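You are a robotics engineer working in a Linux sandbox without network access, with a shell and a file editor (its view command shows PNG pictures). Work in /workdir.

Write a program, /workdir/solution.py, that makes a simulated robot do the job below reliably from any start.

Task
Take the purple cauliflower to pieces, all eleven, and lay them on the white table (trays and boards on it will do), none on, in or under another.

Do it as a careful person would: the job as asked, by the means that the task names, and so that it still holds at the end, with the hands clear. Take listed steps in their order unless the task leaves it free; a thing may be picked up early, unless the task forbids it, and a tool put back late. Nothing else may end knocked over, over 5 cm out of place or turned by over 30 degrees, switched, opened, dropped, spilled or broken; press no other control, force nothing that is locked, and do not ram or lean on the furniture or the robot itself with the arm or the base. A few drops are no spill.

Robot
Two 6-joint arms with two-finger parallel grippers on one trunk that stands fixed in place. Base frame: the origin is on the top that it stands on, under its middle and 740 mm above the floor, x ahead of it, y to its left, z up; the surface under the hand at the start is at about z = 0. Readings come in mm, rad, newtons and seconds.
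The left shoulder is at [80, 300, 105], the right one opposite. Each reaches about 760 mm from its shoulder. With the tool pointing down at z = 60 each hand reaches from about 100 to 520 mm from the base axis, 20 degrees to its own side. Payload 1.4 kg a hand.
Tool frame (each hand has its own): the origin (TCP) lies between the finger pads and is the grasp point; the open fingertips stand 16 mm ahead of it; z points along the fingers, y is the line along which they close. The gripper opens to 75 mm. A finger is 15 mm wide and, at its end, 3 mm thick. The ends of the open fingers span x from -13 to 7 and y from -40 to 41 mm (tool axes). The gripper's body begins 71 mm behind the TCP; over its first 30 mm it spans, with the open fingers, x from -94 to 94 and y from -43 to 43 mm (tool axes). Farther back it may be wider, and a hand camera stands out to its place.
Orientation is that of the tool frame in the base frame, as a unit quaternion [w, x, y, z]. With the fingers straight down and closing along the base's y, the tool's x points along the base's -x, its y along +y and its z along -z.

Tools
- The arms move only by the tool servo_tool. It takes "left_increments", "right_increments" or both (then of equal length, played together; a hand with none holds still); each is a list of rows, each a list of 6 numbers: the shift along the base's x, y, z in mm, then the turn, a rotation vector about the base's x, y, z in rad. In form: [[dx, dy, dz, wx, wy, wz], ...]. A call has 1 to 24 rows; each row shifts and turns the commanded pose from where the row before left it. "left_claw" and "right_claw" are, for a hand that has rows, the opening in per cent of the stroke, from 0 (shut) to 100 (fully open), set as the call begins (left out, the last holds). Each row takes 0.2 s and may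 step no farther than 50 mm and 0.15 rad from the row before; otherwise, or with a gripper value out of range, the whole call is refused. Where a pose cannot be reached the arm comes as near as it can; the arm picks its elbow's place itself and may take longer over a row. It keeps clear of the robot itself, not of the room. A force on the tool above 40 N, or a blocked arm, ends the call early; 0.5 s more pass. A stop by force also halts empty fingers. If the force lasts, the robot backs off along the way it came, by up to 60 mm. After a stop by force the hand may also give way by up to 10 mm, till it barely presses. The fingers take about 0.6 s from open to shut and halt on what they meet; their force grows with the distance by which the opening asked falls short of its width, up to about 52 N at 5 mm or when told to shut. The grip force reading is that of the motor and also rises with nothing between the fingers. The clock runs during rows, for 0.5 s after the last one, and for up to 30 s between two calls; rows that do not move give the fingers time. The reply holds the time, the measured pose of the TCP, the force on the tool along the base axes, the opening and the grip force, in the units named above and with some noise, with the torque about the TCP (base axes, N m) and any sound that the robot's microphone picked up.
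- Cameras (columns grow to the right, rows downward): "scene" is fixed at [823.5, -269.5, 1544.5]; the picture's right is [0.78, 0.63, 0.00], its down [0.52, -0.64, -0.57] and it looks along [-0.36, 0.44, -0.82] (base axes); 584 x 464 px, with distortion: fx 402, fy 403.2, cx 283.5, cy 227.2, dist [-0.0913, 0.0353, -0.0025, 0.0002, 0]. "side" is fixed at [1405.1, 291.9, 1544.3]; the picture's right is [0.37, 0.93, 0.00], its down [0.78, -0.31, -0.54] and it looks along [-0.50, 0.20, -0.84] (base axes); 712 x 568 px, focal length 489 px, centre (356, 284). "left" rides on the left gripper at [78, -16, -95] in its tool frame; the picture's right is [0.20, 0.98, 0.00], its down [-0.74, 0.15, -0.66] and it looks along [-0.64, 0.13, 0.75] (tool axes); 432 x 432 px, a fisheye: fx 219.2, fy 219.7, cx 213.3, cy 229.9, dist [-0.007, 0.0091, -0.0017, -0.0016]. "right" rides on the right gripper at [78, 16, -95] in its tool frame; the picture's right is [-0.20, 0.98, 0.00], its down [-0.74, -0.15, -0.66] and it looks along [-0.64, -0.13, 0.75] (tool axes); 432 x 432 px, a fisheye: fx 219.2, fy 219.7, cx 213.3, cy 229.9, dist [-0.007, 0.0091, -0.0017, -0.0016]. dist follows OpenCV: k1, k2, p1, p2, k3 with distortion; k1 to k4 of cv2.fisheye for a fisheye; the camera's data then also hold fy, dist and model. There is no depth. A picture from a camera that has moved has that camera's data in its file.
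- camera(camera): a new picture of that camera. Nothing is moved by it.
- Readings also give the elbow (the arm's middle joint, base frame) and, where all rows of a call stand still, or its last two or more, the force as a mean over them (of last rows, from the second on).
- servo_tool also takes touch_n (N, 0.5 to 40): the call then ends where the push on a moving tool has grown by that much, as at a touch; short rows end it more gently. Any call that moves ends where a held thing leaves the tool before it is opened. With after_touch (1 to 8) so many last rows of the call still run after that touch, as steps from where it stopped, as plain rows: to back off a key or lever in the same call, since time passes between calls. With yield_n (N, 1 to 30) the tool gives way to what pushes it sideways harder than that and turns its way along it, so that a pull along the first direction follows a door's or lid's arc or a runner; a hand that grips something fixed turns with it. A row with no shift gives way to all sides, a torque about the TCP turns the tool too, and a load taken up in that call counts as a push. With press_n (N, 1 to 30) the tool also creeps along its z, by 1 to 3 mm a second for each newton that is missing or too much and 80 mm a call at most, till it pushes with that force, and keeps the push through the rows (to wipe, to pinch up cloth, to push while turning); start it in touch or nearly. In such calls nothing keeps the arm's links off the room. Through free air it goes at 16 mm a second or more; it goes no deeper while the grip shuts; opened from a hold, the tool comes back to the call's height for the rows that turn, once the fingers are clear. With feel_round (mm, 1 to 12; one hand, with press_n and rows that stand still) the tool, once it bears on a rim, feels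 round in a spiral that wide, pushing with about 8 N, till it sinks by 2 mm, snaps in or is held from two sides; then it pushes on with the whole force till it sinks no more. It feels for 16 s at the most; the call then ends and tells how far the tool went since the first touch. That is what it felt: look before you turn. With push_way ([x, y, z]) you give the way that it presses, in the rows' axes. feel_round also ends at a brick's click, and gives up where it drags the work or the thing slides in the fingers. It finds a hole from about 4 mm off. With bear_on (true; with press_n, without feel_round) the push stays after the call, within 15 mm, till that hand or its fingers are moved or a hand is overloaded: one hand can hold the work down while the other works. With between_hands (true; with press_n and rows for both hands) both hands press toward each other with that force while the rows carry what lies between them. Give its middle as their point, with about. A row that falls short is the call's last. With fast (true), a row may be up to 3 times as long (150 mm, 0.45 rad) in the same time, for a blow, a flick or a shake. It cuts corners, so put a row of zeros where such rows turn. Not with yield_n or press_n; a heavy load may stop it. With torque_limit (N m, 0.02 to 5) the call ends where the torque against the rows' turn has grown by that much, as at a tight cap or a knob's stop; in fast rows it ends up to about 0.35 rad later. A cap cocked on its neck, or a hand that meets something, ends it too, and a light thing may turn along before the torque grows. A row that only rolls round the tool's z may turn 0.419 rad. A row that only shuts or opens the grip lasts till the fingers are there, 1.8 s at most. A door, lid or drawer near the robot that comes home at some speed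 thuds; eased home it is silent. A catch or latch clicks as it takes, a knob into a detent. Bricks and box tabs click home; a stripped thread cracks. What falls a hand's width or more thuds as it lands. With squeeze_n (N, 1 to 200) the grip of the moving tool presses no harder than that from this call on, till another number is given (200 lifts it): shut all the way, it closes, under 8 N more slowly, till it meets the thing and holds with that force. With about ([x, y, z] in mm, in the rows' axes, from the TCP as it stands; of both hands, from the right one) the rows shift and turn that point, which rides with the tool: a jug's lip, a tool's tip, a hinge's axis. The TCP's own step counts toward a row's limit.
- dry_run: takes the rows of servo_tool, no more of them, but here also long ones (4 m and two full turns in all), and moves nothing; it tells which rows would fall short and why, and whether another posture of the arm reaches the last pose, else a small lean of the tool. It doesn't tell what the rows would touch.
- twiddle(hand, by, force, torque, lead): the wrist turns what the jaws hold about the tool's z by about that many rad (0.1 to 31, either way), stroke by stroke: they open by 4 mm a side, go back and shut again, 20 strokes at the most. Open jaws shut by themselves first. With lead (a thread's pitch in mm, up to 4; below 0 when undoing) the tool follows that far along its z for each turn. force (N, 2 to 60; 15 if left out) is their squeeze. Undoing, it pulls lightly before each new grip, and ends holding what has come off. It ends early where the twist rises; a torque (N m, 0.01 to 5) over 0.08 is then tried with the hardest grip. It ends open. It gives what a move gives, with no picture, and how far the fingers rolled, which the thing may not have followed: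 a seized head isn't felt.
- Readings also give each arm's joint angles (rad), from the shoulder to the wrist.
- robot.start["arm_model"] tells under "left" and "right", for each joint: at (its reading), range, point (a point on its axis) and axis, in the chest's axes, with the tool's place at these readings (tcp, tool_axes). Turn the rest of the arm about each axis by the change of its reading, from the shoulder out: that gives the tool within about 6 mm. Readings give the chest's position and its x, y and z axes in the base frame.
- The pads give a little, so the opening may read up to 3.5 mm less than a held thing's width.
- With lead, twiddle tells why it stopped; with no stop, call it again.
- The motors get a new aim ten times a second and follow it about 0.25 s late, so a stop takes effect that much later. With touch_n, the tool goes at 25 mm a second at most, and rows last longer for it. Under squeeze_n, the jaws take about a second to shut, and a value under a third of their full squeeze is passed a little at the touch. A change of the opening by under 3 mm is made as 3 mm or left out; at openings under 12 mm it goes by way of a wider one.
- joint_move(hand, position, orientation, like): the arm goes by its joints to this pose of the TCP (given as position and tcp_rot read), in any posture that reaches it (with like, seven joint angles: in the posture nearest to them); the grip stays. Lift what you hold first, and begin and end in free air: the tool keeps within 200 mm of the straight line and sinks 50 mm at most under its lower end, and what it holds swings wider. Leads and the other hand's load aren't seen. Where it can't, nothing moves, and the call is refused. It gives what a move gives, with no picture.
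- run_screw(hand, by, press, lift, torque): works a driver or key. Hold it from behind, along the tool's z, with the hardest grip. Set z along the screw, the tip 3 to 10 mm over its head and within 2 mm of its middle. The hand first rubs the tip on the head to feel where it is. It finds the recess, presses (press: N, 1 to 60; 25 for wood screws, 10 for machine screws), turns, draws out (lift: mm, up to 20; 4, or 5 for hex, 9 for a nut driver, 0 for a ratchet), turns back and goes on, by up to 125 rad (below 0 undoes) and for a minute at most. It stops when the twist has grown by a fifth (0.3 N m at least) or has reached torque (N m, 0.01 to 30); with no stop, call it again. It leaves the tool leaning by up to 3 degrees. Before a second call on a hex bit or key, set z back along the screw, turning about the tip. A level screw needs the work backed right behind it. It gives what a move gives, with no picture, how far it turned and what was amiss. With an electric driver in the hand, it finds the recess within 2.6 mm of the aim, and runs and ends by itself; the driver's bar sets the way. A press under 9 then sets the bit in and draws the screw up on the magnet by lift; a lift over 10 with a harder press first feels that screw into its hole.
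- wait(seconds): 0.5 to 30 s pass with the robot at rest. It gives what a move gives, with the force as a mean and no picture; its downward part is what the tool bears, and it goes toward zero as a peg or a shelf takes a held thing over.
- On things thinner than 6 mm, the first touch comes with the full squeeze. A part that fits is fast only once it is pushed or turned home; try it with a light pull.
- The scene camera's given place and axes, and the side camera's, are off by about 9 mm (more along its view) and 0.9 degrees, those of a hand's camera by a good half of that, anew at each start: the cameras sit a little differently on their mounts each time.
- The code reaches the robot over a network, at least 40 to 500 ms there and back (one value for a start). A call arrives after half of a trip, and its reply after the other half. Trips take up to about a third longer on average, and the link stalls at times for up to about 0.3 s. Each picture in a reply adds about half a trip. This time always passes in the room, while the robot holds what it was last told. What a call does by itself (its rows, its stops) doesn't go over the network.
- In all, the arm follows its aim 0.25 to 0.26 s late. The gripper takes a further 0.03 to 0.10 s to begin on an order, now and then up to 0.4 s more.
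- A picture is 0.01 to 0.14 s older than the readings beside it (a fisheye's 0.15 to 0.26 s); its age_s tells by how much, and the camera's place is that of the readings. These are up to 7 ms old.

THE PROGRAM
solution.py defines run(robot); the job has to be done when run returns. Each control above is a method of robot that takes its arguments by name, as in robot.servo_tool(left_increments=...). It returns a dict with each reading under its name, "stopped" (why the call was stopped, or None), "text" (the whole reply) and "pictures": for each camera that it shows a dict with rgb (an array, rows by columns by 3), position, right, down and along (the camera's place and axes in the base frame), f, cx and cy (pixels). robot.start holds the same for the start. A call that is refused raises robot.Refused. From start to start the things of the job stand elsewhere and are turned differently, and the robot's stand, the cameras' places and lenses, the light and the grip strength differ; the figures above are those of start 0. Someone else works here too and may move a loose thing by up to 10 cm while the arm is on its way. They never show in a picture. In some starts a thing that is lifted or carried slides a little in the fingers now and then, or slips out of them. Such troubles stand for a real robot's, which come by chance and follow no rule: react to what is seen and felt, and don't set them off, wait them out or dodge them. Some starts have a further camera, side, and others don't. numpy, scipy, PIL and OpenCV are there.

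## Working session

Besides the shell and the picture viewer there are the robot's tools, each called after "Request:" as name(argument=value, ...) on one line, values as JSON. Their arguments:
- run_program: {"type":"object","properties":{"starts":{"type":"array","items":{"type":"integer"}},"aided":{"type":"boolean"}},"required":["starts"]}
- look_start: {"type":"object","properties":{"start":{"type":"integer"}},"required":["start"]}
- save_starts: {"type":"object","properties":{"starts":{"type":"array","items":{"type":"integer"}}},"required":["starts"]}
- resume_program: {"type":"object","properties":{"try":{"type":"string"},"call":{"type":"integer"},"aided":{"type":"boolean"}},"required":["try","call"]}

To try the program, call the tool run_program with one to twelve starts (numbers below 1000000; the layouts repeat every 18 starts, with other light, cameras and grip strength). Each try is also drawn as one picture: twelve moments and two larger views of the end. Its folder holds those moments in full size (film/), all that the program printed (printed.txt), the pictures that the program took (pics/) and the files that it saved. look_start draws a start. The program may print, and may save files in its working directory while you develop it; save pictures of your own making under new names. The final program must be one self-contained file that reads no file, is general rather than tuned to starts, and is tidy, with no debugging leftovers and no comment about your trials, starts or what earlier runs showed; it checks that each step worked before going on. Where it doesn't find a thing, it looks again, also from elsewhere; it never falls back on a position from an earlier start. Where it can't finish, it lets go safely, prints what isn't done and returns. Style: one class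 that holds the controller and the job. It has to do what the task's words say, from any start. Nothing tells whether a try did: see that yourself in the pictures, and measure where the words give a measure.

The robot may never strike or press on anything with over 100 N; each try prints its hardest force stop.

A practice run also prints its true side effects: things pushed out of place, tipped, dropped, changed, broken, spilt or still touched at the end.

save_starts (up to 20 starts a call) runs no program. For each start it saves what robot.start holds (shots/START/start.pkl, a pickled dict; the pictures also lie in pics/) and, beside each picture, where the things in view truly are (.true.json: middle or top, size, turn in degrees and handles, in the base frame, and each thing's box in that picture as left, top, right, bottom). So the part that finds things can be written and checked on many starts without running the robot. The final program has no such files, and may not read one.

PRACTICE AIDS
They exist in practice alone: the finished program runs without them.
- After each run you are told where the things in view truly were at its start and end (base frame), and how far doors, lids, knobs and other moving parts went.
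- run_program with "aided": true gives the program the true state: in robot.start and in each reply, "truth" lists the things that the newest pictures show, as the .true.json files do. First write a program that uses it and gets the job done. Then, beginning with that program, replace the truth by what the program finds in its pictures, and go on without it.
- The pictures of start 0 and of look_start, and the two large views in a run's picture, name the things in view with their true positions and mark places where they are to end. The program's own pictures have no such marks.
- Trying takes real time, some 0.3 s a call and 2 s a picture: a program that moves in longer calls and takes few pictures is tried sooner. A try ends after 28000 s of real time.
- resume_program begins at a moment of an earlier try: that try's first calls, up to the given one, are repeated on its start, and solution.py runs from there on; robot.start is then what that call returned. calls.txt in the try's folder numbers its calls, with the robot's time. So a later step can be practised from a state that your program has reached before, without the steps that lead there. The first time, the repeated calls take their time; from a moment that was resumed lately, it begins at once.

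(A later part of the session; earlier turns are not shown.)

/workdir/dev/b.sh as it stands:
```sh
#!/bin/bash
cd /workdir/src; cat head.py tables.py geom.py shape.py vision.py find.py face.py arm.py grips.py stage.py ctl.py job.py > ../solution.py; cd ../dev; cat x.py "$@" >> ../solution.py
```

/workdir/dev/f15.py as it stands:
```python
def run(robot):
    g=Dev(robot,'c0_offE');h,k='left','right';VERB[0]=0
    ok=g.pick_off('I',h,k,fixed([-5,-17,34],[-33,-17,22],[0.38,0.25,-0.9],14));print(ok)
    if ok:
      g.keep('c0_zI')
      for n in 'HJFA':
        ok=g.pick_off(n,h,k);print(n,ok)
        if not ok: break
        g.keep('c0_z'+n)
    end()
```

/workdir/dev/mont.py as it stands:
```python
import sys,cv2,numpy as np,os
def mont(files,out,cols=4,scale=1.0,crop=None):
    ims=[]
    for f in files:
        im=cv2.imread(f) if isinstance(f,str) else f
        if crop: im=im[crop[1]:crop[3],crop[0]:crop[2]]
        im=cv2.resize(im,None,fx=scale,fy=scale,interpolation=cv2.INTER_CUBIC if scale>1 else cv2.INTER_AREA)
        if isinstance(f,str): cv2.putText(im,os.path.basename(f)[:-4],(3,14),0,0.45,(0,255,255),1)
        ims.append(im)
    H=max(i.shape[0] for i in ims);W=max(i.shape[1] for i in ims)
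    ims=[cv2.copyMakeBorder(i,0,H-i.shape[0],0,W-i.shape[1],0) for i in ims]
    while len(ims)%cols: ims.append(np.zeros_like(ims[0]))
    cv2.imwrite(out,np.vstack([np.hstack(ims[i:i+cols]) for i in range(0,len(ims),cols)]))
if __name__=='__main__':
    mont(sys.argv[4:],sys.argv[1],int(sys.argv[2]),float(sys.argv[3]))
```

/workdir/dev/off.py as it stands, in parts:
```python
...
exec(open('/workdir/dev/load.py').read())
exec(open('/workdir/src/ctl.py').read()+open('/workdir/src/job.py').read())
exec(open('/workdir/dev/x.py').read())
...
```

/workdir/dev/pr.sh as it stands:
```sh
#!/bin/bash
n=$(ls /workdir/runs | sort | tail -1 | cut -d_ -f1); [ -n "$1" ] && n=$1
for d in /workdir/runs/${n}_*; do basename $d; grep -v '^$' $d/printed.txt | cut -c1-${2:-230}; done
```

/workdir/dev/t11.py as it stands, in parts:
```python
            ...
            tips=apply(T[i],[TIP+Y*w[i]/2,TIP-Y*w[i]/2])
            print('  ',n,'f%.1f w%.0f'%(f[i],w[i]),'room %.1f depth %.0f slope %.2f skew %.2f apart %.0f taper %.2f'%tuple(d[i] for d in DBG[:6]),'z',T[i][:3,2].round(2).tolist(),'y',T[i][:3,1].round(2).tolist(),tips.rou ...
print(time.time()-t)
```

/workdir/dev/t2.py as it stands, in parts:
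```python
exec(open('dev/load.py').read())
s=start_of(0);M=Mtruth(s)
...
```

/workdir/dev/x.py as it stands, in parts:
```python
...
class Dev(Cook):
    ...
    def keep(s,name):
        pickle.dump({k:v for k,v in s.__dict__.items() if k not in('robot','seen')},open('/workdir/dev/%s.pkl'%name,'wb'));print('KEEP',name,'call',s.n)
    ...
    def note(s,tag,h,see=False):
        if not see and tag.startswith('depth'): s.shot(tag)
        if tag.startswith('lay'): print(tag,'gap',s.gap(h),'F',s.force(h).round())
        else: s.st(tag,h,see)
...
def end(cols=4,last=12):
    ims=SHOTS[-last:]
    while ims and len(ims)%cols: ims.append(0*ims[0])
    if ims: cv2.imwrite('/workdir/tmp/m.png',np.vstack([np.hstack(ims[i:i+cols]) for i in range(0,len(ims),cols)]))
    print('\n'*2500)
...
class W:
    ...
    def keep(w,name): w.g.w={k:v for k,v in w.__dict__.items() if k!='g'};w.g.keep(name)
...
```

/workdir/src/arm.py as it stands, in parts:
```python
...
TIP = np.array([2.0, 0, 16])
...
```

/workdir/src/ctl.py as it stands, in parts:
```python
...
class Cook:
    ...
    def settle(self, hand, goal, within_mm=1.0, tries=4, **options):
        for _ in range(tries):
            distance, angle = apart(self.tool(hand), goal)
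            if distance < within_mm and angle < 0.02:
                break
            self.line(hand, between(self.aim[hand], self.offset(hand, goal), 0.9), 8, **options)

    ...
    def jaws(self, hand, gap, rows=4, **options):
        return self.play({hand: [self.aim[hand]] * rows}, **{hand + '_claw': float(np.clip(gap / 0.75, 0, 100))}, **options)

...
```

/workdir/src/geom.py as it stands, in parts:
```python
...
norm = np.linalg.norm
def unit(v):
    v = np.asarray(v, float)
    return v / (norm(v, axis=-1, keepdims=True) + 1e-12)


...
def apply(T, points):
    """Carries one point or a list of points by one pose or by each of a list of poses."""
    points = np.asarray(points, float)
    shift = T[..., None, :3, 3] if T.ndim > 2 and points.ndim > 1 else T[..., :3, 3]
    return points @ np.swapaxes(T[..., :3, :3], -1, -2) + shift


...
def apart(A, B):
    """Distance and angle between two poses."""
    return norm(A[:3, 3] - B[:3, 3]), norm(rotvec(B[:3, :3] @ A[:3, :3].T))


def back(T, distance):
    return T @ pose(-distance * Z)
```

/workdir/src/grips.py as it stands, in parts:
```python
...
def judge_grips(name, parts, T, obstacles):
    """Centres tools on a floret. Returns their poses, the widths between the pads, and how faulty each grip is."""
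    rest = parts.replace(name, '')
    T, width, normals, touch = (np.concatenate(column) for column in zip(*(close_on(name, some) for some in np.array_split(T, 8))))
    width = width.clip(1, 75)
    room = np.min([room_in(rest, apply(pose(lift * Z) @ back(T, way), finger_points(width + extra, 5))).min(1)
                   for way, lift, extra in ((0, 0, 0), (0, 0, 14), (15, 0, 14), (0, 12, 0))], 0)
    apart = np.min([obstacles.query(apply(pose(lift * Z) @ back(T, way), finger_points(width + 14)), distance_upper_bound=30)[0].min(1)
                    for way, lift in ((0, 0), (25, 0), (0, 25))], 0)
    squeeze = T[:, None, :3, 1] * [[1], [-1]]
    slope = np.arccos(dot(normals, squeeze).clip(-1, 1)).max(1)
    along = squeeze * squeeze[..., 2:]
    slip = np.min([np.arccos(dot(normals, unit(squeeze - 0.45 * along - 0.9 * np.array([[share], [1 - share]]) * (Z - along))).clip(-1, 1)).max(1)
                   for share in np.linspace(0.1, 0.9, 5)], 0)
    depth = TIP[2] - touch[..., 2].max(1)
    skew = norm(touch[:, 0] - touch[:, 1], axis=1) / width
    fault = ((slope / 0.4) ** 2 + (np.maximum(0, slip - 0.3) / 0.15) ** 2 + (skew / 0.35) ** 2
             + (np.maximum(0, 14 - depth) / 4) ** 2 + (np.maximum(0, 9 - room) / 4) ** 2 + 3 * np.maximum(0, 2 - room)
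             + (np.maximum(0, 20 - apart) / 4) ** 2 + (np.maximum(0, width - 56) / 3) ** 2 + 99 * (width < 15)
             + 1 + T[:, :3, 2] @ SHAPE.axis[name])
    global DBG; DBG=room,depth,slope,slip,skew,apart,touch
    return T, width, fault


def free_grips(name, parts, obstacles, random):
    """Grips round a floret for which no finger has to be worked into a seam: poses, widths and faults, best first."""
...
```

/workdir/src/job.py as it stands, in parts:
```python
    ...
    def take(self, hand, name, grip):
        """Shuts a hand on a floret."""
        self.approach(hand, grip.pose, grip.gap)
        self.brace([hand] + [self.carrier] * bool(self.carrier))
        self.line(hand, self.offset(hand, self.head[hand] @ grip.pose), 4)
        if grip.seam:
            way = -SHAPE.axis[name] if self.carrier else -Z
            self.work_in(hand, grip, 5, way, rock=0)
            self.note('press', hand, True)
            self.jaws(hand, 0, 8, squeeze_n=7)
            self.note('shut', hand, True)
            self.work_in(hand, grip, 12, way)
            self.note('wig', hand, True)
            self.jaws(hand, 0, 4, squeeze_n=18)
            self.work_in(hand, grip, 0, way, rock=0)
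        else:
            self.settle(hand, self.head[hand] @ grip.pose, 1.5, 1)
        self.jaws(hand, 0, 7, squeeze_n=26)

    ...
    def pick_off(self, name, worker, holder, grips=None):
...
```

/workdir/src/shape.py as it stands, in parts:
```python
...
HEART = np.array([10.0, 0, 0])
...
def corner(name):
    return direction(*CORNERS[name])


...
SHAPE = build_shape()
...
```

```bash
cd /workdir; bash dev/pr.sh
```

```text
115_start0
I cost 9.7 fault 2.0 seam 0 gap 44 [422. -33. 135.] up 0.30 z [0.38, 0.25, -0.89] y [-0.92, -0.0, -0.39]
took tips [ -7.3 -15.   37.9] [-32.5 -13.4  29.1] z [0.34, 0.19, -0.92] g23.7/24 F [-1. -1.  2.] a0.55 
   F 18 [-0.  2. 10.] [-1. -0. -1.] [  1.  -1. -15.] 23.7 36.6 0
   F 21 [-0.  2. 11.] [-1.  0. -1.] [  0.  -1. -17.] 23.7 36.6 0
STOP stopped in row 4 (left hand): the held thing left the tool; the commanded pose is now the 
   F 24 [ 10.  51. 138.] [-19. -16.  -4.] [ 1. -2. -4.] 0.0 36.6 0
False
```

```bash
cd /workdir; python - <<'E'
p='src/job.py';s=open(p).read()
s=s.replace("            self.settle(hand, self.head[hand] @ grip.pose, 1.5, 1)\n","            self.settle(hand, self.head[hand] @ back(grip.pose, -5), 1.5, 2)\n            self.note('in', hand, True)\n            self.jaws(hand, 0, 6, squeeze_n=8)\n")
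open(p,'w').write(s)
E
sed -i 's/fixed(\[-5,-17,34\],\[-33,-17,22\],\[0.38,0.25,-0.9\],14)/fixed([-5,-18,33],[-32,-19,20],[0.42,0.25,-0.9],12)/' dev/f15.py; bash dev/b.sh f15.py
```

```text
(no output)
```

Request:
resume_program(try="094_start0", call=233, aided=true)

```text
start 0: the program crashed; ended at 503 s after 73 calls; force stops 0; side effects: cf core is still touched; picture: runs/116_start0/film.png
truly, at the start (base frame, mm): white table top [468.0, -45.0, 0.0], turned 0.0 degrees; purple cauliflower middle [436.0, 103.0, 31.0], turned 4.0 degrees; purple floret middle [498.0, 108.0, 30.0], turned 4.0 degrees; purple floret middle [487.0, 105.0, 55.0], turned 4.0 degrees; purple floret middle [488.0, 82.0, 33.0], turned 4.0 degrees; purple floret middle [461.0, 104.0, 71.0], turned 4.0 degrees; purple floret middle [467.0, 81.0, 56.0], turned 4.0 degrees; purple floret middle [464.0, 65.0, 32.0], turned 4.0 degrees; purple floret middle [435.0, 95.0, 67.0], turned 4.0 degrees; purple floret middle [438.0, 69.0, 38.0], turned 4.0 degrees; purple floret middle [417.0, 98.0, 55.0], turned 4.0 degrees; purple floret middle [419.0, 80.0, 35.0], turned 4.0 degrees; yellow parts board middle [458.0, 87.0, 6.0], turned -176.0 degrees
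truly, at the end (base frame, mm): white table top [468.0, -45.0, 0.0], turned 0.0 degrees; purple cauliflower middle [421.0, -58.0, 173.0], turned -95.0 degrees; purple floret middle [419.0, -99.0, 126.0], turned -95.0 degrees; purple floret middle [302.0, 254.0, 14.0], turned 66.0 degrees; purple floret middle [261.0, 135.0, 26.0], turned 134.0 degrees; purple floret middle [387.0, 297.0, 27.0], turned -97.0 degrees; purple floret middle [495.0, 131.0, 28.0], turned -117.0 degrees; purple floret middle [427.0, -45.0, 129.0], turned -95.0 degrees; purple floret middle [511.0, 262.0, 26.0], turned -98.0 degrees; purple floret middle [410.0, 126.0, 25.0], turned 164.0 degrees; purple floret middle [295.0, 68.0, 14.0], turned 89.0 degrees; purple floret middle [434.0, -6.0, 20.0], turned 123.0 degrees; yellow parts board middle [458.0, 87.0, 6.0], turned -176.0 degrees
I cost 9.1 fault 2.0 seam 0 gap 42 [393. -66. 141.] up 0.29 z [0.41, 0.24, -0.88] y [-0.9, -0.03, -0.43]
in tips [  5.  -26.3  34.9] [-35.7 -28.4  16.7] z [0.39, 0.24, -0.89] g41.6/0 F [-1. -3.  3.] a0.62 
took tips [ -2.6 -24.   28.9] [-33.2 -24.7  16.8] z [0.35, 0.23, -0.91] g29.9/22 F [ 0. -2.  4.] a0.60 
   F 18 [-1.  1. 12.] [-1. -2. -2.] [ -2.   2. -11.] 26.2 36.6 0
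   F 21 [-2.  1. 15.] [-1. -3. -3.] [ -3.   1. -14.] 22.5 36.6 0
   F 24 [-2.  1. 16.] [-1. -3. -3.] [ -3.   0. -16.] 22.3 36.6 0
   F 27 [  7.  74. 157.] [-17. -26.  -3.] [ 0. -0. -1.] 20.7 36.6 1
hold tips [ 14.7 -17.8  -2.4] [ 16.6 -21.4  37. ] z [-0.29, -0.95, -0.07] g36.6/42 F [0. 1. 3.] a0.69 heard: pop
STOP stopped in row 8 (left hand): the force on the tool changed by as much as was asked; the c
lay [285.  32.] low 7 gap 20.7 F [0. 0. 0.]
True
KEEP c0_zI call 267
H cost 8.5 fault 2.8 seam 0 gap 73 [327. -15. 210.] up 0.65 z [-0.22, 0.85, -0.47] y [-0.15, -0.51, -0.85]
in tips [ -0.2 -27.2  49.3] [-12.5 -66.3 -14. ] z [-0.19, 0.85, -0.49] g72.5/0 F [-0.  1.  1.] a0.60 
took tips [ -4.8 -35.2  34.6] [-11.1 -58.1  -1. ] z [-0.21, 0.84, -0.5] g39.8/24 F [ 0. -1.  1.] a0.54 heard: pop, thud
   F 18 [-3.  1.  8.] [ 0.  1. -0.] [ -0.  -3. -16.] 40.5 36.6 0
   F 21 [-4.  1.  9.] [ 0.  1. -0.] [  0.  -3. -19.] 40.5 36.6 0
   F 24 [ 54.  47. 141.] [ 1. 28. -7.] [-1.  0.  0.] 40.0 36.3 1
hold tips [ 14.7 -17.8  -2.3] [ 16.6 -21.4  36.8] z [-0.29, -0.95, -0.07] g36.3/42 F [ 0. -1. -0.] a0.45 heard: pop
lay [393. 131.] low 9 gap 39.8 F [ 0. -0.  5.]
H True
KEEP c0_zH call 300
J cost 10.5 fault 0.8 seam 0 gap 63 [423. -85. 184.] up -0.06 z [0.87, 0.43, -0.22] y [-0.14, -0.21, -0.97]
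Traceback (most recent call last):
  File "solution.py", line 1555, in run
    ok=g.pick_off(n,h,k);print(n,ok)
  File "solution.py", line 1280, in pick_off
    self.take(worker, name, grip)
    ~~~~~~~~~^^^^^^^^^^^^^^^^^^^^
  File "solution.py", line 1198, in take
    self.approach(hand, grip.pose, grip.gap)
    ~~~~~~~~~~~~~^^^^^^^^^^^^^^^^^^^^^^^^^^^
  File "solution.py", line 1154, in approach
    raise Trouble('the head is not where it was')
<run_path>.Trouble: the head is not where it was
```

```bash
cd /workdir; bash dev/pr.sh
```

```text
116_start0
I cost 9.1 fault 2.0 seam 0 gap 42 [393. -66. 141.] up 0.29 z [0.41, 0.24, -0.88] y [-0.9, -0.03, -0.43]
in tips [  5.  -26.3  34.9] [-35.7 -28.4  16.7] z [0.39, 0.24, -0.89] g41.6/0 F [-1. -3.  3.] a0.62 
took tips [ -2.6 -24.   28.9] [-33.2 -24.7  16.8] z [0.35, 0.23, -0.91] g29.9/22 F [ 0. -2.  4.] a0.60 
   F 18 [-1.  1. 12.] [-1. -2. -2.] [ -2.   2. -11.] 26.2 36.6 0
   F 21 [-2.  1. 15.] [-1. -3. -3.] [ -3.   1. -14.] 22.5 36.6 0
   F 24 [-2.  1. 16.] [-1. -3. -3.] [ -3.   0. -16.] 22.3 36.6 0
   F 27 [  7.  74. 157.] [-17. -26.  -3.] [ 0. -0. -1.] 20.7 36.6 1
hold tips [ 14.7 -17.8  -2.4] [ 16.6 -21.4  37. ] z [-0.29, -0.95, -0.07] g36.6/42 F [0. 1. 3.] a0.69 heard: pop
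STOP stopped in row 8 (left hand): the force on the tool changed by as much as was asked; the c
lay [285.  32.] low 7 gap 20.7 F [0. 0. 0.]
True
KEEP c0_zI call 267
H cost 8.5 fault 2.8 seam 0 gap 73 [327. -15. 210.] up 0.65 z [-0.22, 0.85, -0.47] y [-0.15, -0.51, -0.85]
in tips [ -0.2 -27.2  49.3] [-12.5 -66.3 -14. ] z [-0.19, 0.85, -0.49] g72.5/0 F [-0.  1.  1.] a0.60 
took tips [ -4.8 -35.2  34.6] [-11.1 -58.1  -1. ] z [-0.21, 0.84, -0.5] g39.8/24 F [ 0. -1.  1.] a0.54 heard: pop, thud
   F 18 [-3.  1.  8.] [ 0.  1. -0.] [ -0.  -3. -16.] 40.5 36.6 0
   F 21 [-4.  1.  9.] [ 0.  1. -0.] [  0.  -3. -19.] 40.5 36.6 0
   F 24 [ 54.  47. 141.] [ 1. 28. -7.] [-1.  0.  0.] 40.0 36.3 1
hold tips [ 14.7 -17.8  -2.3] [ 16.6 -21.4  36.8] z [-0.29, -0.95, -0.07] g36.3/42 F [ 0. -1. -0.] a0.45 heard: pop
lay [393. 131.] low 9 gap 39.8 F [ 0. -0.  5.]
H True
KEEP c0_zH call 300
J cost 10.5 fault 0.8 seam 0 gap 63 [423. -85. 184.] up -0.06 z [0.87, 0.43, -0.22] y [-0.14, -0.21, -0.97]
Traceback (most recent call last):
  File "solution.py", line 1555, in run
    ok=g.pick_off(n,h,k);print(n,ok)
  File "solution.py", line 1280, in pick_off
    self.take(worker, name, grip)
    ~~~~~~~~~^^^^^^^^^^^^^^^^^^^^
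  File "solution.py", line 1198, in take
    self.approach(hand, grip.pose, grip.gap)
    ~~~~~~~~~~~~~^^^^^^^^^^^^^^^^^^^^^^^^^^^
  File "solution.py", line 1154, in approach
    raise Trouble('the head is not where it was')
<run_path>.Trouble: the head is not where it was
```

```bash
cd /workdir; cat > dev/f15.py <<'E'
def run(robot):
    g=Dev(robot,'c0_zI');h,k='left','right';VERB[0]=1
    try:
      for n in 'JHFA':
        ok=g.pick_off(n,h,k);print(n,ok)
        if not ok: break
        g.keep('c0_z'+n)
    except Trouble as e: print(e)
    end(6,30)
E
bash dev/b.sh f15.py
```

```text
(no output)
```

Request:
resume_program(try="116_start0", call=267)

```text
start 0: the program ran to its end; ended at 538 s after 67 calls; force stops 0; side effects: none; picture: runs/117_start0/film.png
truly, at the start (base frame, mm): white table top [468.0, -45.0, 0.0], turned 0.0 degrees; purple cauliflower middle [436.0, 103.0, 31.0], turned 4.0 degrees; purple floret middle [498.0, 108.0, 30.0], turned 4.0 degrees; purple floret middle [487.0, 105.0, 55.0], turned 4.0 degrees; purple floret middle [488.0, 82.0, 33.0], turned 4.0 degrees; purple floret middle [461.0, 104.0, 71.0], turned 4.0 degrees; purple floret middle [467.0, 81.0, 56.0], turned 4.0 degrees; purple floret middle [464.0, 65.0, 32.0], turned 4.0 degrees; purple floret middle [435.0, 95.0, 67.0], turned 4.0 degrees; purple floret middle [438.0, 69.0, 38.0], turned 4.0 degrees; purple floret middle [417.0, 98.0, 55.0], turned 4.0 degrees; purple floret middle [419.0, 80.0, 35.0], turned 4.0 degrees; yellow parts board middle [458.0, 87.0, 6.0], turned -176.0 degrees
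truly, at the end (base frame, mm): white table top [468.0, -45.0, 0.0], turned 0.0 degrees; purple cauliflower middle [445.0, -99.0, 19.0], turned -13.0 degrees; purple floret middle [505.0, -112.0, 18.0], turned -13.0 degrees; purple floret middle [302.0, 254.0, 14.0], turned 66.0 degrees; purple floret middle [261.0, 135.0, 26.0], turned 134.0 degrees; purple floret middle [387.0, 297.0, 27.0], turned -97.0 degrees; purple floret middle [495.0, 131.0, 28.0], turned -117.0 degrees; purple floret middle [460.0, -143.0, 20.0], turned -13.0 degrees; purple floret middle [511.0, 262.0, 26.0], turned -98.0 degrees; purple floret middle [406.0, 130.0, 25.0], turned -103.0 degrees; purple floret middle [295.0, 68.0, 14.0], turned 89.0 degrees; purple floret middle [146.0, 72.0, 8.0], turned -63.0 degrees; yellow parts board middle [458.0, 87.0, 6.0], turned -176.0 degrees
```

```bash
cd /workdir; bash dev/pr.sh
```

```text
117_start0
J cost 12.3 fault 2.8 seam 0 gap 56 [499.   1. 256.] up -0.14 z [0.79, 0.51, -0.33] y [-0.15, -0.36, -0.92]
    see l 0.60 [15. -0. -7.] [-0. -7.  0.]
    see l 0.54 [-2.  1.  4.] [-0.  0.  0.]
    see l 0.55 [-1. -2. -0.] [-0. -1.  1.]
in tips [ -8.7 -18.3  38.4] [-17.  -38.9 -16. ] z [0.81, 0.5, -0.31] g55.7/0 F [ 0. -1.  1.] a0.53 
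took tips [-12.8 -23.2  31.4] [-15.5 -34.4   2. ] z [0.81, 0.52, -0.27] g28.5/24 F [-2. -2.  2.] a0.51 
   F 18 [ -8.  44. 164.] [-23. -24.   4.] [-1. -0. -1.] 25.3 36.6 1
hold tips [ 15.5 -19.3  -3.4] [ 17.9 -22.7  36. ] z [-0.32, -0.95, -0.06] g36.6/42 F [1. 1. 3.] a0.55 heard: pop
STOP stopped in row 9 (left hand): the force on the tool changed by as much as was asked; the c
lay [160.  70.] low -4 gap 25.3 F [0. 1. 2.]
J True
KEEP c0_zJ call 295
H cost 10.2 fault 1.7 seam 0 gap 72 [ 423. -109.  225.] up 0.22 z [0.89, 0.22, -0.39] y [-0.39, -0.05, -0.92]
    see l 0.59 [10.  8.  5.] [-0.  1.  0.]
    see l 0.61 [-2. -2. -0.] [ 0.  0. -1.]
    see l 0.52 [-1. -2.  5.] [-0.  1. -1.]
in tips [ 27.5 -62.2  56.3] [ -3.5 -64.7 -11.4] z [0.89, 0.17, -0.42] g71.5/1 F [-1. -2.  3.] a0.52 
took tips [ 22.5 -63.3  41.2] [  0.7 -64.2  -4.5] z [0.89, 0.14, -0.43] g47.6/23 F [-2. -3.  1.] a0.54 
   F 18 [ 1. -2. 16.] [-1.  1. -0.] [ -2.  -3. -13.] 40.2 36.3 1
   F 21 [ 2. -2. 19.] [-1.  1. -0.] [ -3.  -3. -15.] 40.2 36.3 1
STOP stopped in row 4 (right hand): the held thing left the tool; the commanded pose is now the
   F 24 [ 25.  75. 231.] [-31. -33.   8.] [ 0. -2. -4.] 38.9 0.0 1
hold tips [ 16.6 -20.9  14.8] [ 16.8 -21.1  17.8] z [-0.32, -0.95, -0.06] g0.0/40 F [1. 2. 4.] a0.00 heard: thud stopped in row 4 (right hand): the hel
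lay [397. 130.] low 21 gap 38.9 F [-0.  0.  1.]
H True
KEEP c0_zH call 326
F cost 6.2 fault 0.2 seam 0 gap 58 [401.  24. 184.] up 0.16 z [-0.62, 0.75, -0.21] y [-0.16, -0.38, -0.91]
    see l 0.00 [ 0.  0. -0.] [-0. -0.  0.]
the head is not where it was
```

```bash
cd /workdir; cp src/grips.py dev/grips_search.py; cat > dev/t1.py <<'E'
exec(open('dev/load.py').read())
src=open('dev/grips_search.py').read().replace("(np.maximum(0, 9 - room) / 4) ** 2","(np.maximum(0, 14 - room) / 4) ** 2").replace("+ 1 + T[:, :3, 2] @ SHAPE.axis[name])","+ 3*(1 + T[:, :3, 2] @ SHAPE.axis[name]))").replace("14 - depth","17 - depth")
exec(src)
rnd=np.random.default_rng(0)
ob=cKDTree([[0,500,0]])
parts='ACFHJK'
for n in 'JHFCA':
    T,w,f=free_grips(n,parts,ob,rnd);judge_grips(n,parts,T,ob);seen=[]
    for i in range(60):
        if any(apart(T[i],T[j])[1]<.5 for j in seen) or len(seen)>2: continue
        s=np.sign(T[i,2,1]);seen.append(i);print(n,i,'f%.1f w%.0f'%(f[i],w[i]),apply(T[i],[TIP-s*w[i]/2*Y,TIP+s*w[i]/2*Y]).round().tolist(),'z',T[i,:3,2].round(2).tolist(),'roll',s,'room %.0f depth %.0f slope %.2f slip %.2f skew %.2f'%tuple(d[i] for d in DBG[:5]))
    P=SHAPE.bodies[n].points;print('   top',P[np.argsort(-P[:,2])[:3]].round().tolist(),'bottom',P[P[:,2]<1.5].round()[:,:2].astype(int).tolist())
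    parts=parts.replace(n,'')
E
python dev/t1.py
```

```text
J 0 f4.7 w44 [[-23.0, -41.0, -6.0], [-16.0, -22.0, 32.0]] z [0.51, 0.74, -0.44] roll -1.0 room 6 depth 16 slope 0.38 slip 0.33 skew 0.13
J 11 f7.7 w45 [[-34.0, -31.0, -7.0], [-32.0, -17.0, 37.0]] z [0.55, 0.79, -0.27] roll 1.0 room 3 depth 18 slope 0.24 slip 0.13 skew 0.05
J 15 f7.9 w44 [[-21.0, -42.0, -6.0], [-17.0, -24.0, 34.0]] z [0.93, 0.28, -0.23] roll 1.0 room 7 depth 10 slope 0.38 slip 0.25 skew 0.08
   top [[-17.0, -47.0, 48.0], [-22.0, -45.0, 46.0], [-23.0, -44.0, 45.0]] bottom [[-20, -65], [-22, -64], [-27, -55], [-32, -36], [-31, -32], [-6, -35], [-20, -24]]
H 0 f0.8 w56 [[-12.0, -53.0, -4.0], [3.0, -36.0, 47.0]] z [0.13, 0.93, -0.35] roll -1.0 room 12 depth 18 slope 0.31 slip 0.22 skew 0.03
H 5 f1.5 w57 [[-19.0, -50.0, -4.0], [1.0, -32.0, 46.0]] z [0.39, 0.8, -0.45] roll 1.0 room 10 depth 16 slope 0.23 slip 0.21 skew 0.09
H 25 f3.0 w58 [[-8.0, -50.0, -4.0], [12.0, -43.0, 49.0]] z [0.78, 0.51, -0.36] roll 1.0 room 10 depth 15 slope 0.24 slip 0.04 skew 0.07
   top [[-3.0, -54.0, 56.0], [3.0, -54.0, 55.0], [-5.0, -54.0, 55.0]] bottom [[3, -79], [-4, -79], [-6, -79], [-8, -79], [-10, -77], [-14, -72], [-18, -66], [6, -39], [-6, -36]]
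F 0 f0.3 w42 [[5.0, -64.0, -5.0], [4.0, -49.0, 33.0]] z [-0.09, 0.93, -0.36] roll 1.0 room 15 depth 17 slope 0.17 slip 0.21 skew 0.08
F 1 f0.3 w43 [[14.0, -62.0, -6.0], [18.0, -47.0, 34.0]] z [-0.22, 0.92, -0.33] roll -1.0 room 14 depth 18 slope 0.21 slip 0.20 skew 0.06
F 26 f1.0 w42 [[18.0, -59.0, -8.0], [17.0, -44.0, 32.0]] z [0.42, 0.85, -0.32] roll 1.0 room 14 depth 17 slope 0.21 slip 0.24 skew 0.09
   top [[20.0, -68.0, 43.0], [17.0, -70.0, 42.0], [30.0, -69.0, 41.0]] bottom [[45, -71], [44, -74], [42, -76], [35, -79], [20, -85], [18, -86], [16, -85], [5, -79], [27, -34], [7, -38]]
C 0 f0.2 w44 [[46.0, -50.0, -8.0], [31.0, -38.0, 31.0]] z [-0.52, 0.73, -0.44] roll 1.0 room 14 depth 18 slope 0.11 slip 0.11 skew 0.05
C 8 f0.4 w44 [[41.0, -51.0, -6.0], [38.0, -32.0, 34.0]] z [-0.8, 0.52, -0.31] roll -1.0 room 13 depth 18 slope 0.12 slip 0.18 skew 0.14
C 32 f0.9 w42 [[54.0, -49.0, -8.0], [32.0, -43.0, 27.0]] z [-0.64, 0.58, -0.51] roll -1.0 room 16 depth 16 slope 0.30 slip 0.37 skew 0.02
   top [[55.0, -47.0, 43.0], [59.0, -44.0, 43.0], [53.0, -49.0, 43.0]] bottom [[72, -37], [73, -47], [72, -49], [58, -67], [56, -68], [53, -69], [46, -69], [43, -19], [27, -34]]
A 0 f0.1 w36 [[63.0, -3.0, -5.0], [54.0, -2.0, 30.0]] z [-0.94, 0.19, -0.27] roll -1.0 room 14 depth 17 slope 0.11 slip 0.15 skew 0.06
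A 1 f0.1 w37 [[60.0, -21.0, -5.0], [52.0, -21.0, 31.0]] z [-0.96, 0.16, -0.21] roll 1.0 room 15 depth 17 slope 0.14 slip 0.22 skew 0.04
A 23 f0.5 w41 [[62.0, -19.0, -15.0], [55.0, -41.0, 19.0]] z [-0.97, -0.03, -0.22] roll 1.0 room 14 depth 16 slope 0.17 slip 0.33 skew 0.14
   top [[74.0, -7.0, 37.0], [73.0, -6.0, 37.0], [74.0, -8.0, 37.0]] bottom [[85, 0], [86, -1], [86, -1], [86, -1], [86, -1], [86, -9], [85, -11], [84, -13], [73, -35], [48, 0], [43, -19]]
```

```bash
cd /workdir; for n in 060 061 066 067; do bash dev/pr.sh $n 150 | grep -v "see l" | head -16; done; grep -l "W(g" dev/f*.py | head; python - <<'E'
exec(open('dev/load.py').read())
for a,b in(('CEF','EFH'),('BDE','DEG'),('GI','GHIJ'),('AB','ABC')):
  for k in(.3,.5):
    d=unit(corner(a)*(1-k)+corner(b)*k);i=(unit(SHAPE.nodes-HEART)@d).argmax();print(a,b,k,SHAPE.nodes[i],norm(SHAPE.nodes[i]-HEART).round())
E
```

```text
060_start0
near tips [ 26.5 -44.2  77.2] [22.7  5.7 88.5] z [-0.15, 0.21, -0.97] g48.3/0 F [1. 3. 1.] a0.67 
KEEP c0D call 45
down tips [ 25.3 -42.9  72.1] [20.6  6.9 83.2] z [-0.15, 0.2, -0.97] g48.3/0 F [2. 2. 0.] a0.72 
2]
chest position: [0.1, 0.1, 105.1]
chest axes: [[1.0, 0.0, 0.0], [0.0, 1.0, 0.0], [0.0, 0.0, 1.0]]
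press tips [ 25.8 -42.6  69.8] [21.3  7.1 81.4] z [-0.15, 0.21, -0.97] g48.3/0 F [2. 2. 2.] a0.73 
shut tips [ 24.8 -37.6  70.8] [21.4 -3.1 79.2] z [-0.15, 0.22, -0.96] g32.7/8 F [1. 1. 2.] a0.69 
wig tips [ 24.9 -37.   68.9] [22.  -2.2 79.6] z [-0.13, 0.28, -0.95] g33.6/8 F [ 0. -3.  7.] a0.70 
wig tips [ 25.4 -33.7  59. ] [22.7  1.1 71.3] z [-0.14, 0.32, -0.94] g34.0/9 F [-0. -4. 10.] a0.69 
wig tips [ 25.3 -27.3  56.2] [22.9  6.  70. ] z [-0.14, 0.37, -0.92] g33.1/6 F [ 1. -5. 14.] a0.71 heard: pop
061_start0
D press tips [ 26.6 -42.9  69.2] [21.3  6.7 81.6] z [-0.14, 0.23, -0.96] g48.3/0 F [2. 2. 4.] a0.71 
shut tips [ 25.2 -39.3  70. ] [21.9 -3.1 78.9] z [-0.14, 0.22, -0.96] g34.5/8 F [1. 0. 4.] a0.61 
wig tips [ 25.8 -37.2  66.5] [23.4 -0.9 78. ] z [-0.13, 0.29, -0.95] g35.2/6 F [-0. -3.  7.] a0.68 
wig tips [ 24.7 -36.6  63.8] [24.3 -0.6 76.6] z [-0.11, 0.33, -0.94] g35.2/6 F [-1. -5. 12.] a0.68 
wig tips [ 24.8 -35.6  62.1] [23.4  0.1 75.5] z [-0.13, 0.34, -0.93] g35.2/5 F [-0. -6. 15.] a0.69 
wig tips [ 25.2 -34.3  60.7] [23.4  1.  74.8] z [-0.13, 0.36, -0.92] g35.0/5 F [-0. -6. 17.] a0.67 
wig tips [ 25.1 -34.   59.9] [23.4  1.1 74.4] z [-0.14, 0.37, -0.92] g35.0/4 F [-0. -7. 19.] a0.70 
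wig tips [ 25.7 -27.9  52.4] [23.8  5.5 68.2] z [-0.13, 0.42, -0.9] g34.0/3 F [-1. -5. 19.] a0.71 heard: pop
out tips [ 24.9 -28.8  52.7] [23.   3.1 67.4] z [-0.14, 0.41, -0.9] g32.2/10 F [-2. -3. 12.] a0.61 
STOP stopped in row 18 (left hand): the force on the tool passed its limit at 40 N (the reading
Traceback (most recent call last):
066_start0
0 tips [ 34.  -30.6  59.5] [30.8  2.8 68.3] z [-0.13, 0.24, -0.96] g31.7/6 F [-2. -2. -2.] a0.68 
open tips [ 31.4 -33.8  61.7] [30.2  7.7 72.1] z [-0.12, 0.24, -0.96] g39.8/0 F [-1. -2. -1.] a0.69 heard: pop
    438,110,31/-99 428,49,30/-99 428,60,55/-99 405,65,34/-101 435,86,74/-99 409,86,56/-99 395,93,32/-99 431,114,67/-99 404,117,38/-99 438,130,55/-99 4
up tips [ 37.6 -35.9  89.1] [34.7  5.5 99.4] z [-0.11, 0.23, -0.97] g39.8/0 F [-2. -2. -1.] a0.75 
    438,112,31/-102 424,51,30/-102 425,62,55/-102 403,67,34/-101 431,87,72/-105 408,89,56/-102 394,96,32/-102 431,116,67/-102 404,120,38/-102 439,132,
D press tips [ 27.2 -45.7  70.3] [22.6  4.7 81.4] z [-0.16, 0.2, -0.97] g48.8/0 F [2. 0. 7.] a0.70 
shut tips [ 26.  -39.6  69. ] [22.  -5.3 76.6] z [-0.15, 0.2, -0.97] g32.4/8 F [1. 0. 4.] a0.66 
up tips [ 26.1 -40.   69.7] [22.  -5.6 77. ] z [-0.15, 0.19, -0.97] g32.4/8 F [-2. -3. -1.] a0.65 
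    440,111,32/-104 425,51,30/-104 426,62,55/-104 404,68,34/-103 431,87,72/-105 409,90,56/-104 396,98,32/-104 433,115,67/-104 407,121,38/-104 442,131,
up tips [ 25.4 -42.8  79.4] [22.  -8.4 86.4] z [-0.15, 0.18, -0.97] g32.2/8 F [-2. -2. -1.] a0.68 
    440,111,32/-104 425,51,30/-104 426,62,55/-104 404,68,34/-103 428,88,81/-105 409,90,56/-104 396,98,32/-104 433,115,67/-104 407,121,38/-104 442,131,
067_start0
open tips [ 31.3 -33.9  62.8] [30.7  7.7 73.1] z [-0.12, 0.24, -0.96] g39.8/0 F [-1. -3. -1.] a0.68 heard: pop
    438,110,31/-99 427,49,30/-99 428,60,55/-99 405,65,34/-100 435,86,74/-98 409,86,56/-99 394,93,32/-99 431,114,67/-99 404,117,38/-99 438,130,55/-99 4
out tips [ 36.2 -34.2 110.7] [ 36.8  -1.5 119. ] z [-0.11, 0.25, -0.96] g30.8/9 F [-1. -1. -1.] a0.65 
lay gap 30.8
KEEP c0_noD call 79
B press tips [ 57.3 -49.4  41.9] [55.8  4.2 68.5] z [-0.02, 0.44, -0.9] g56.8/0 F [ 0. -1.  4.] a0.70 
    438,122,32/-85 443,60,30/-85 440,71,55/-85 417,70,33/-85 387,297,27/-97 416,91,56/-85 400,94,32/-85 430,123,67/-85 403,120,38/-85 432,141,55/-85 4
shut tips [ 58.4 -40.6  44.4] [57.1 -1.5 63.9] z [-0.03, 0.45, -0.89] g40.7/4 F [ 0. -0.  5.] a0.67 
wig12 tips [ 58.8 -33.4  32.9] [58.   4.7 51.2] z [-0.04, 0.43, -0.9] g39.3/6 F [-1. -0.  9.] a0.69 
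wig16 tips [ 58.4 -29.8  27. ] [59.1  7.5 45.5] z [-0.02, 0.44, -0.9] g38.6/5 F [-0. -1. 16.] a0.69 
wig18 tips [ 58.5 -28.3  24.1] [58.2  8.8 47.2] z [-0.02, 0.53, -0.85] g40.7/5 F [-1. -3. 21.] a0.70 heard: pop, pop
    417,137,33/-84 424,75,28/-84 421,85,54/-84 396,86,32/-89 387,297,27/-97 395,105,55/-84 380,110,32/-88 409,137,68/-84 383,135,39/-87 411,155,57/-84
KEEP c0_B call 101
open tips [ 58.9 -29.4  25.5] [59.1 13.5 54.6] z [-0.02, 0.56, -0.83] g48.8/0 F [-0. -1.  4.] a0.63 
    418,137,32/-83 425,76,29/-83 423,87,55/-83 396,87,33/-90 387,297,27/-97 398,106,57/-83 380,111,34/-88 411,138,68/-83 384,136,40/-86 413,156,56/-83
dev/f10.py
dev/f3.py
CEF EFH 0.3 [ 37.8 -67.9  39.2] 83.0
CEF EFH 0.5 [ 31.5 -69.4  40.1] 83.0
BDE DEG 0.3 [ 35.  -38.5  66.7] 81.0
BDE DEG 0.5 [ 31.2 -39.6  68.6] 82.0
GI GHIJ 0.3 [-21.  -16.2  67.6] 76.0
GI GHIJ 0.5 [-21.2 -26.8  64.7] 77.0
AB ABC 0.3 [ 74.  -10.2  37.9] 75.0
AB ABC 0.5 [ 73.7 -15.9  35.7] 75.0
```

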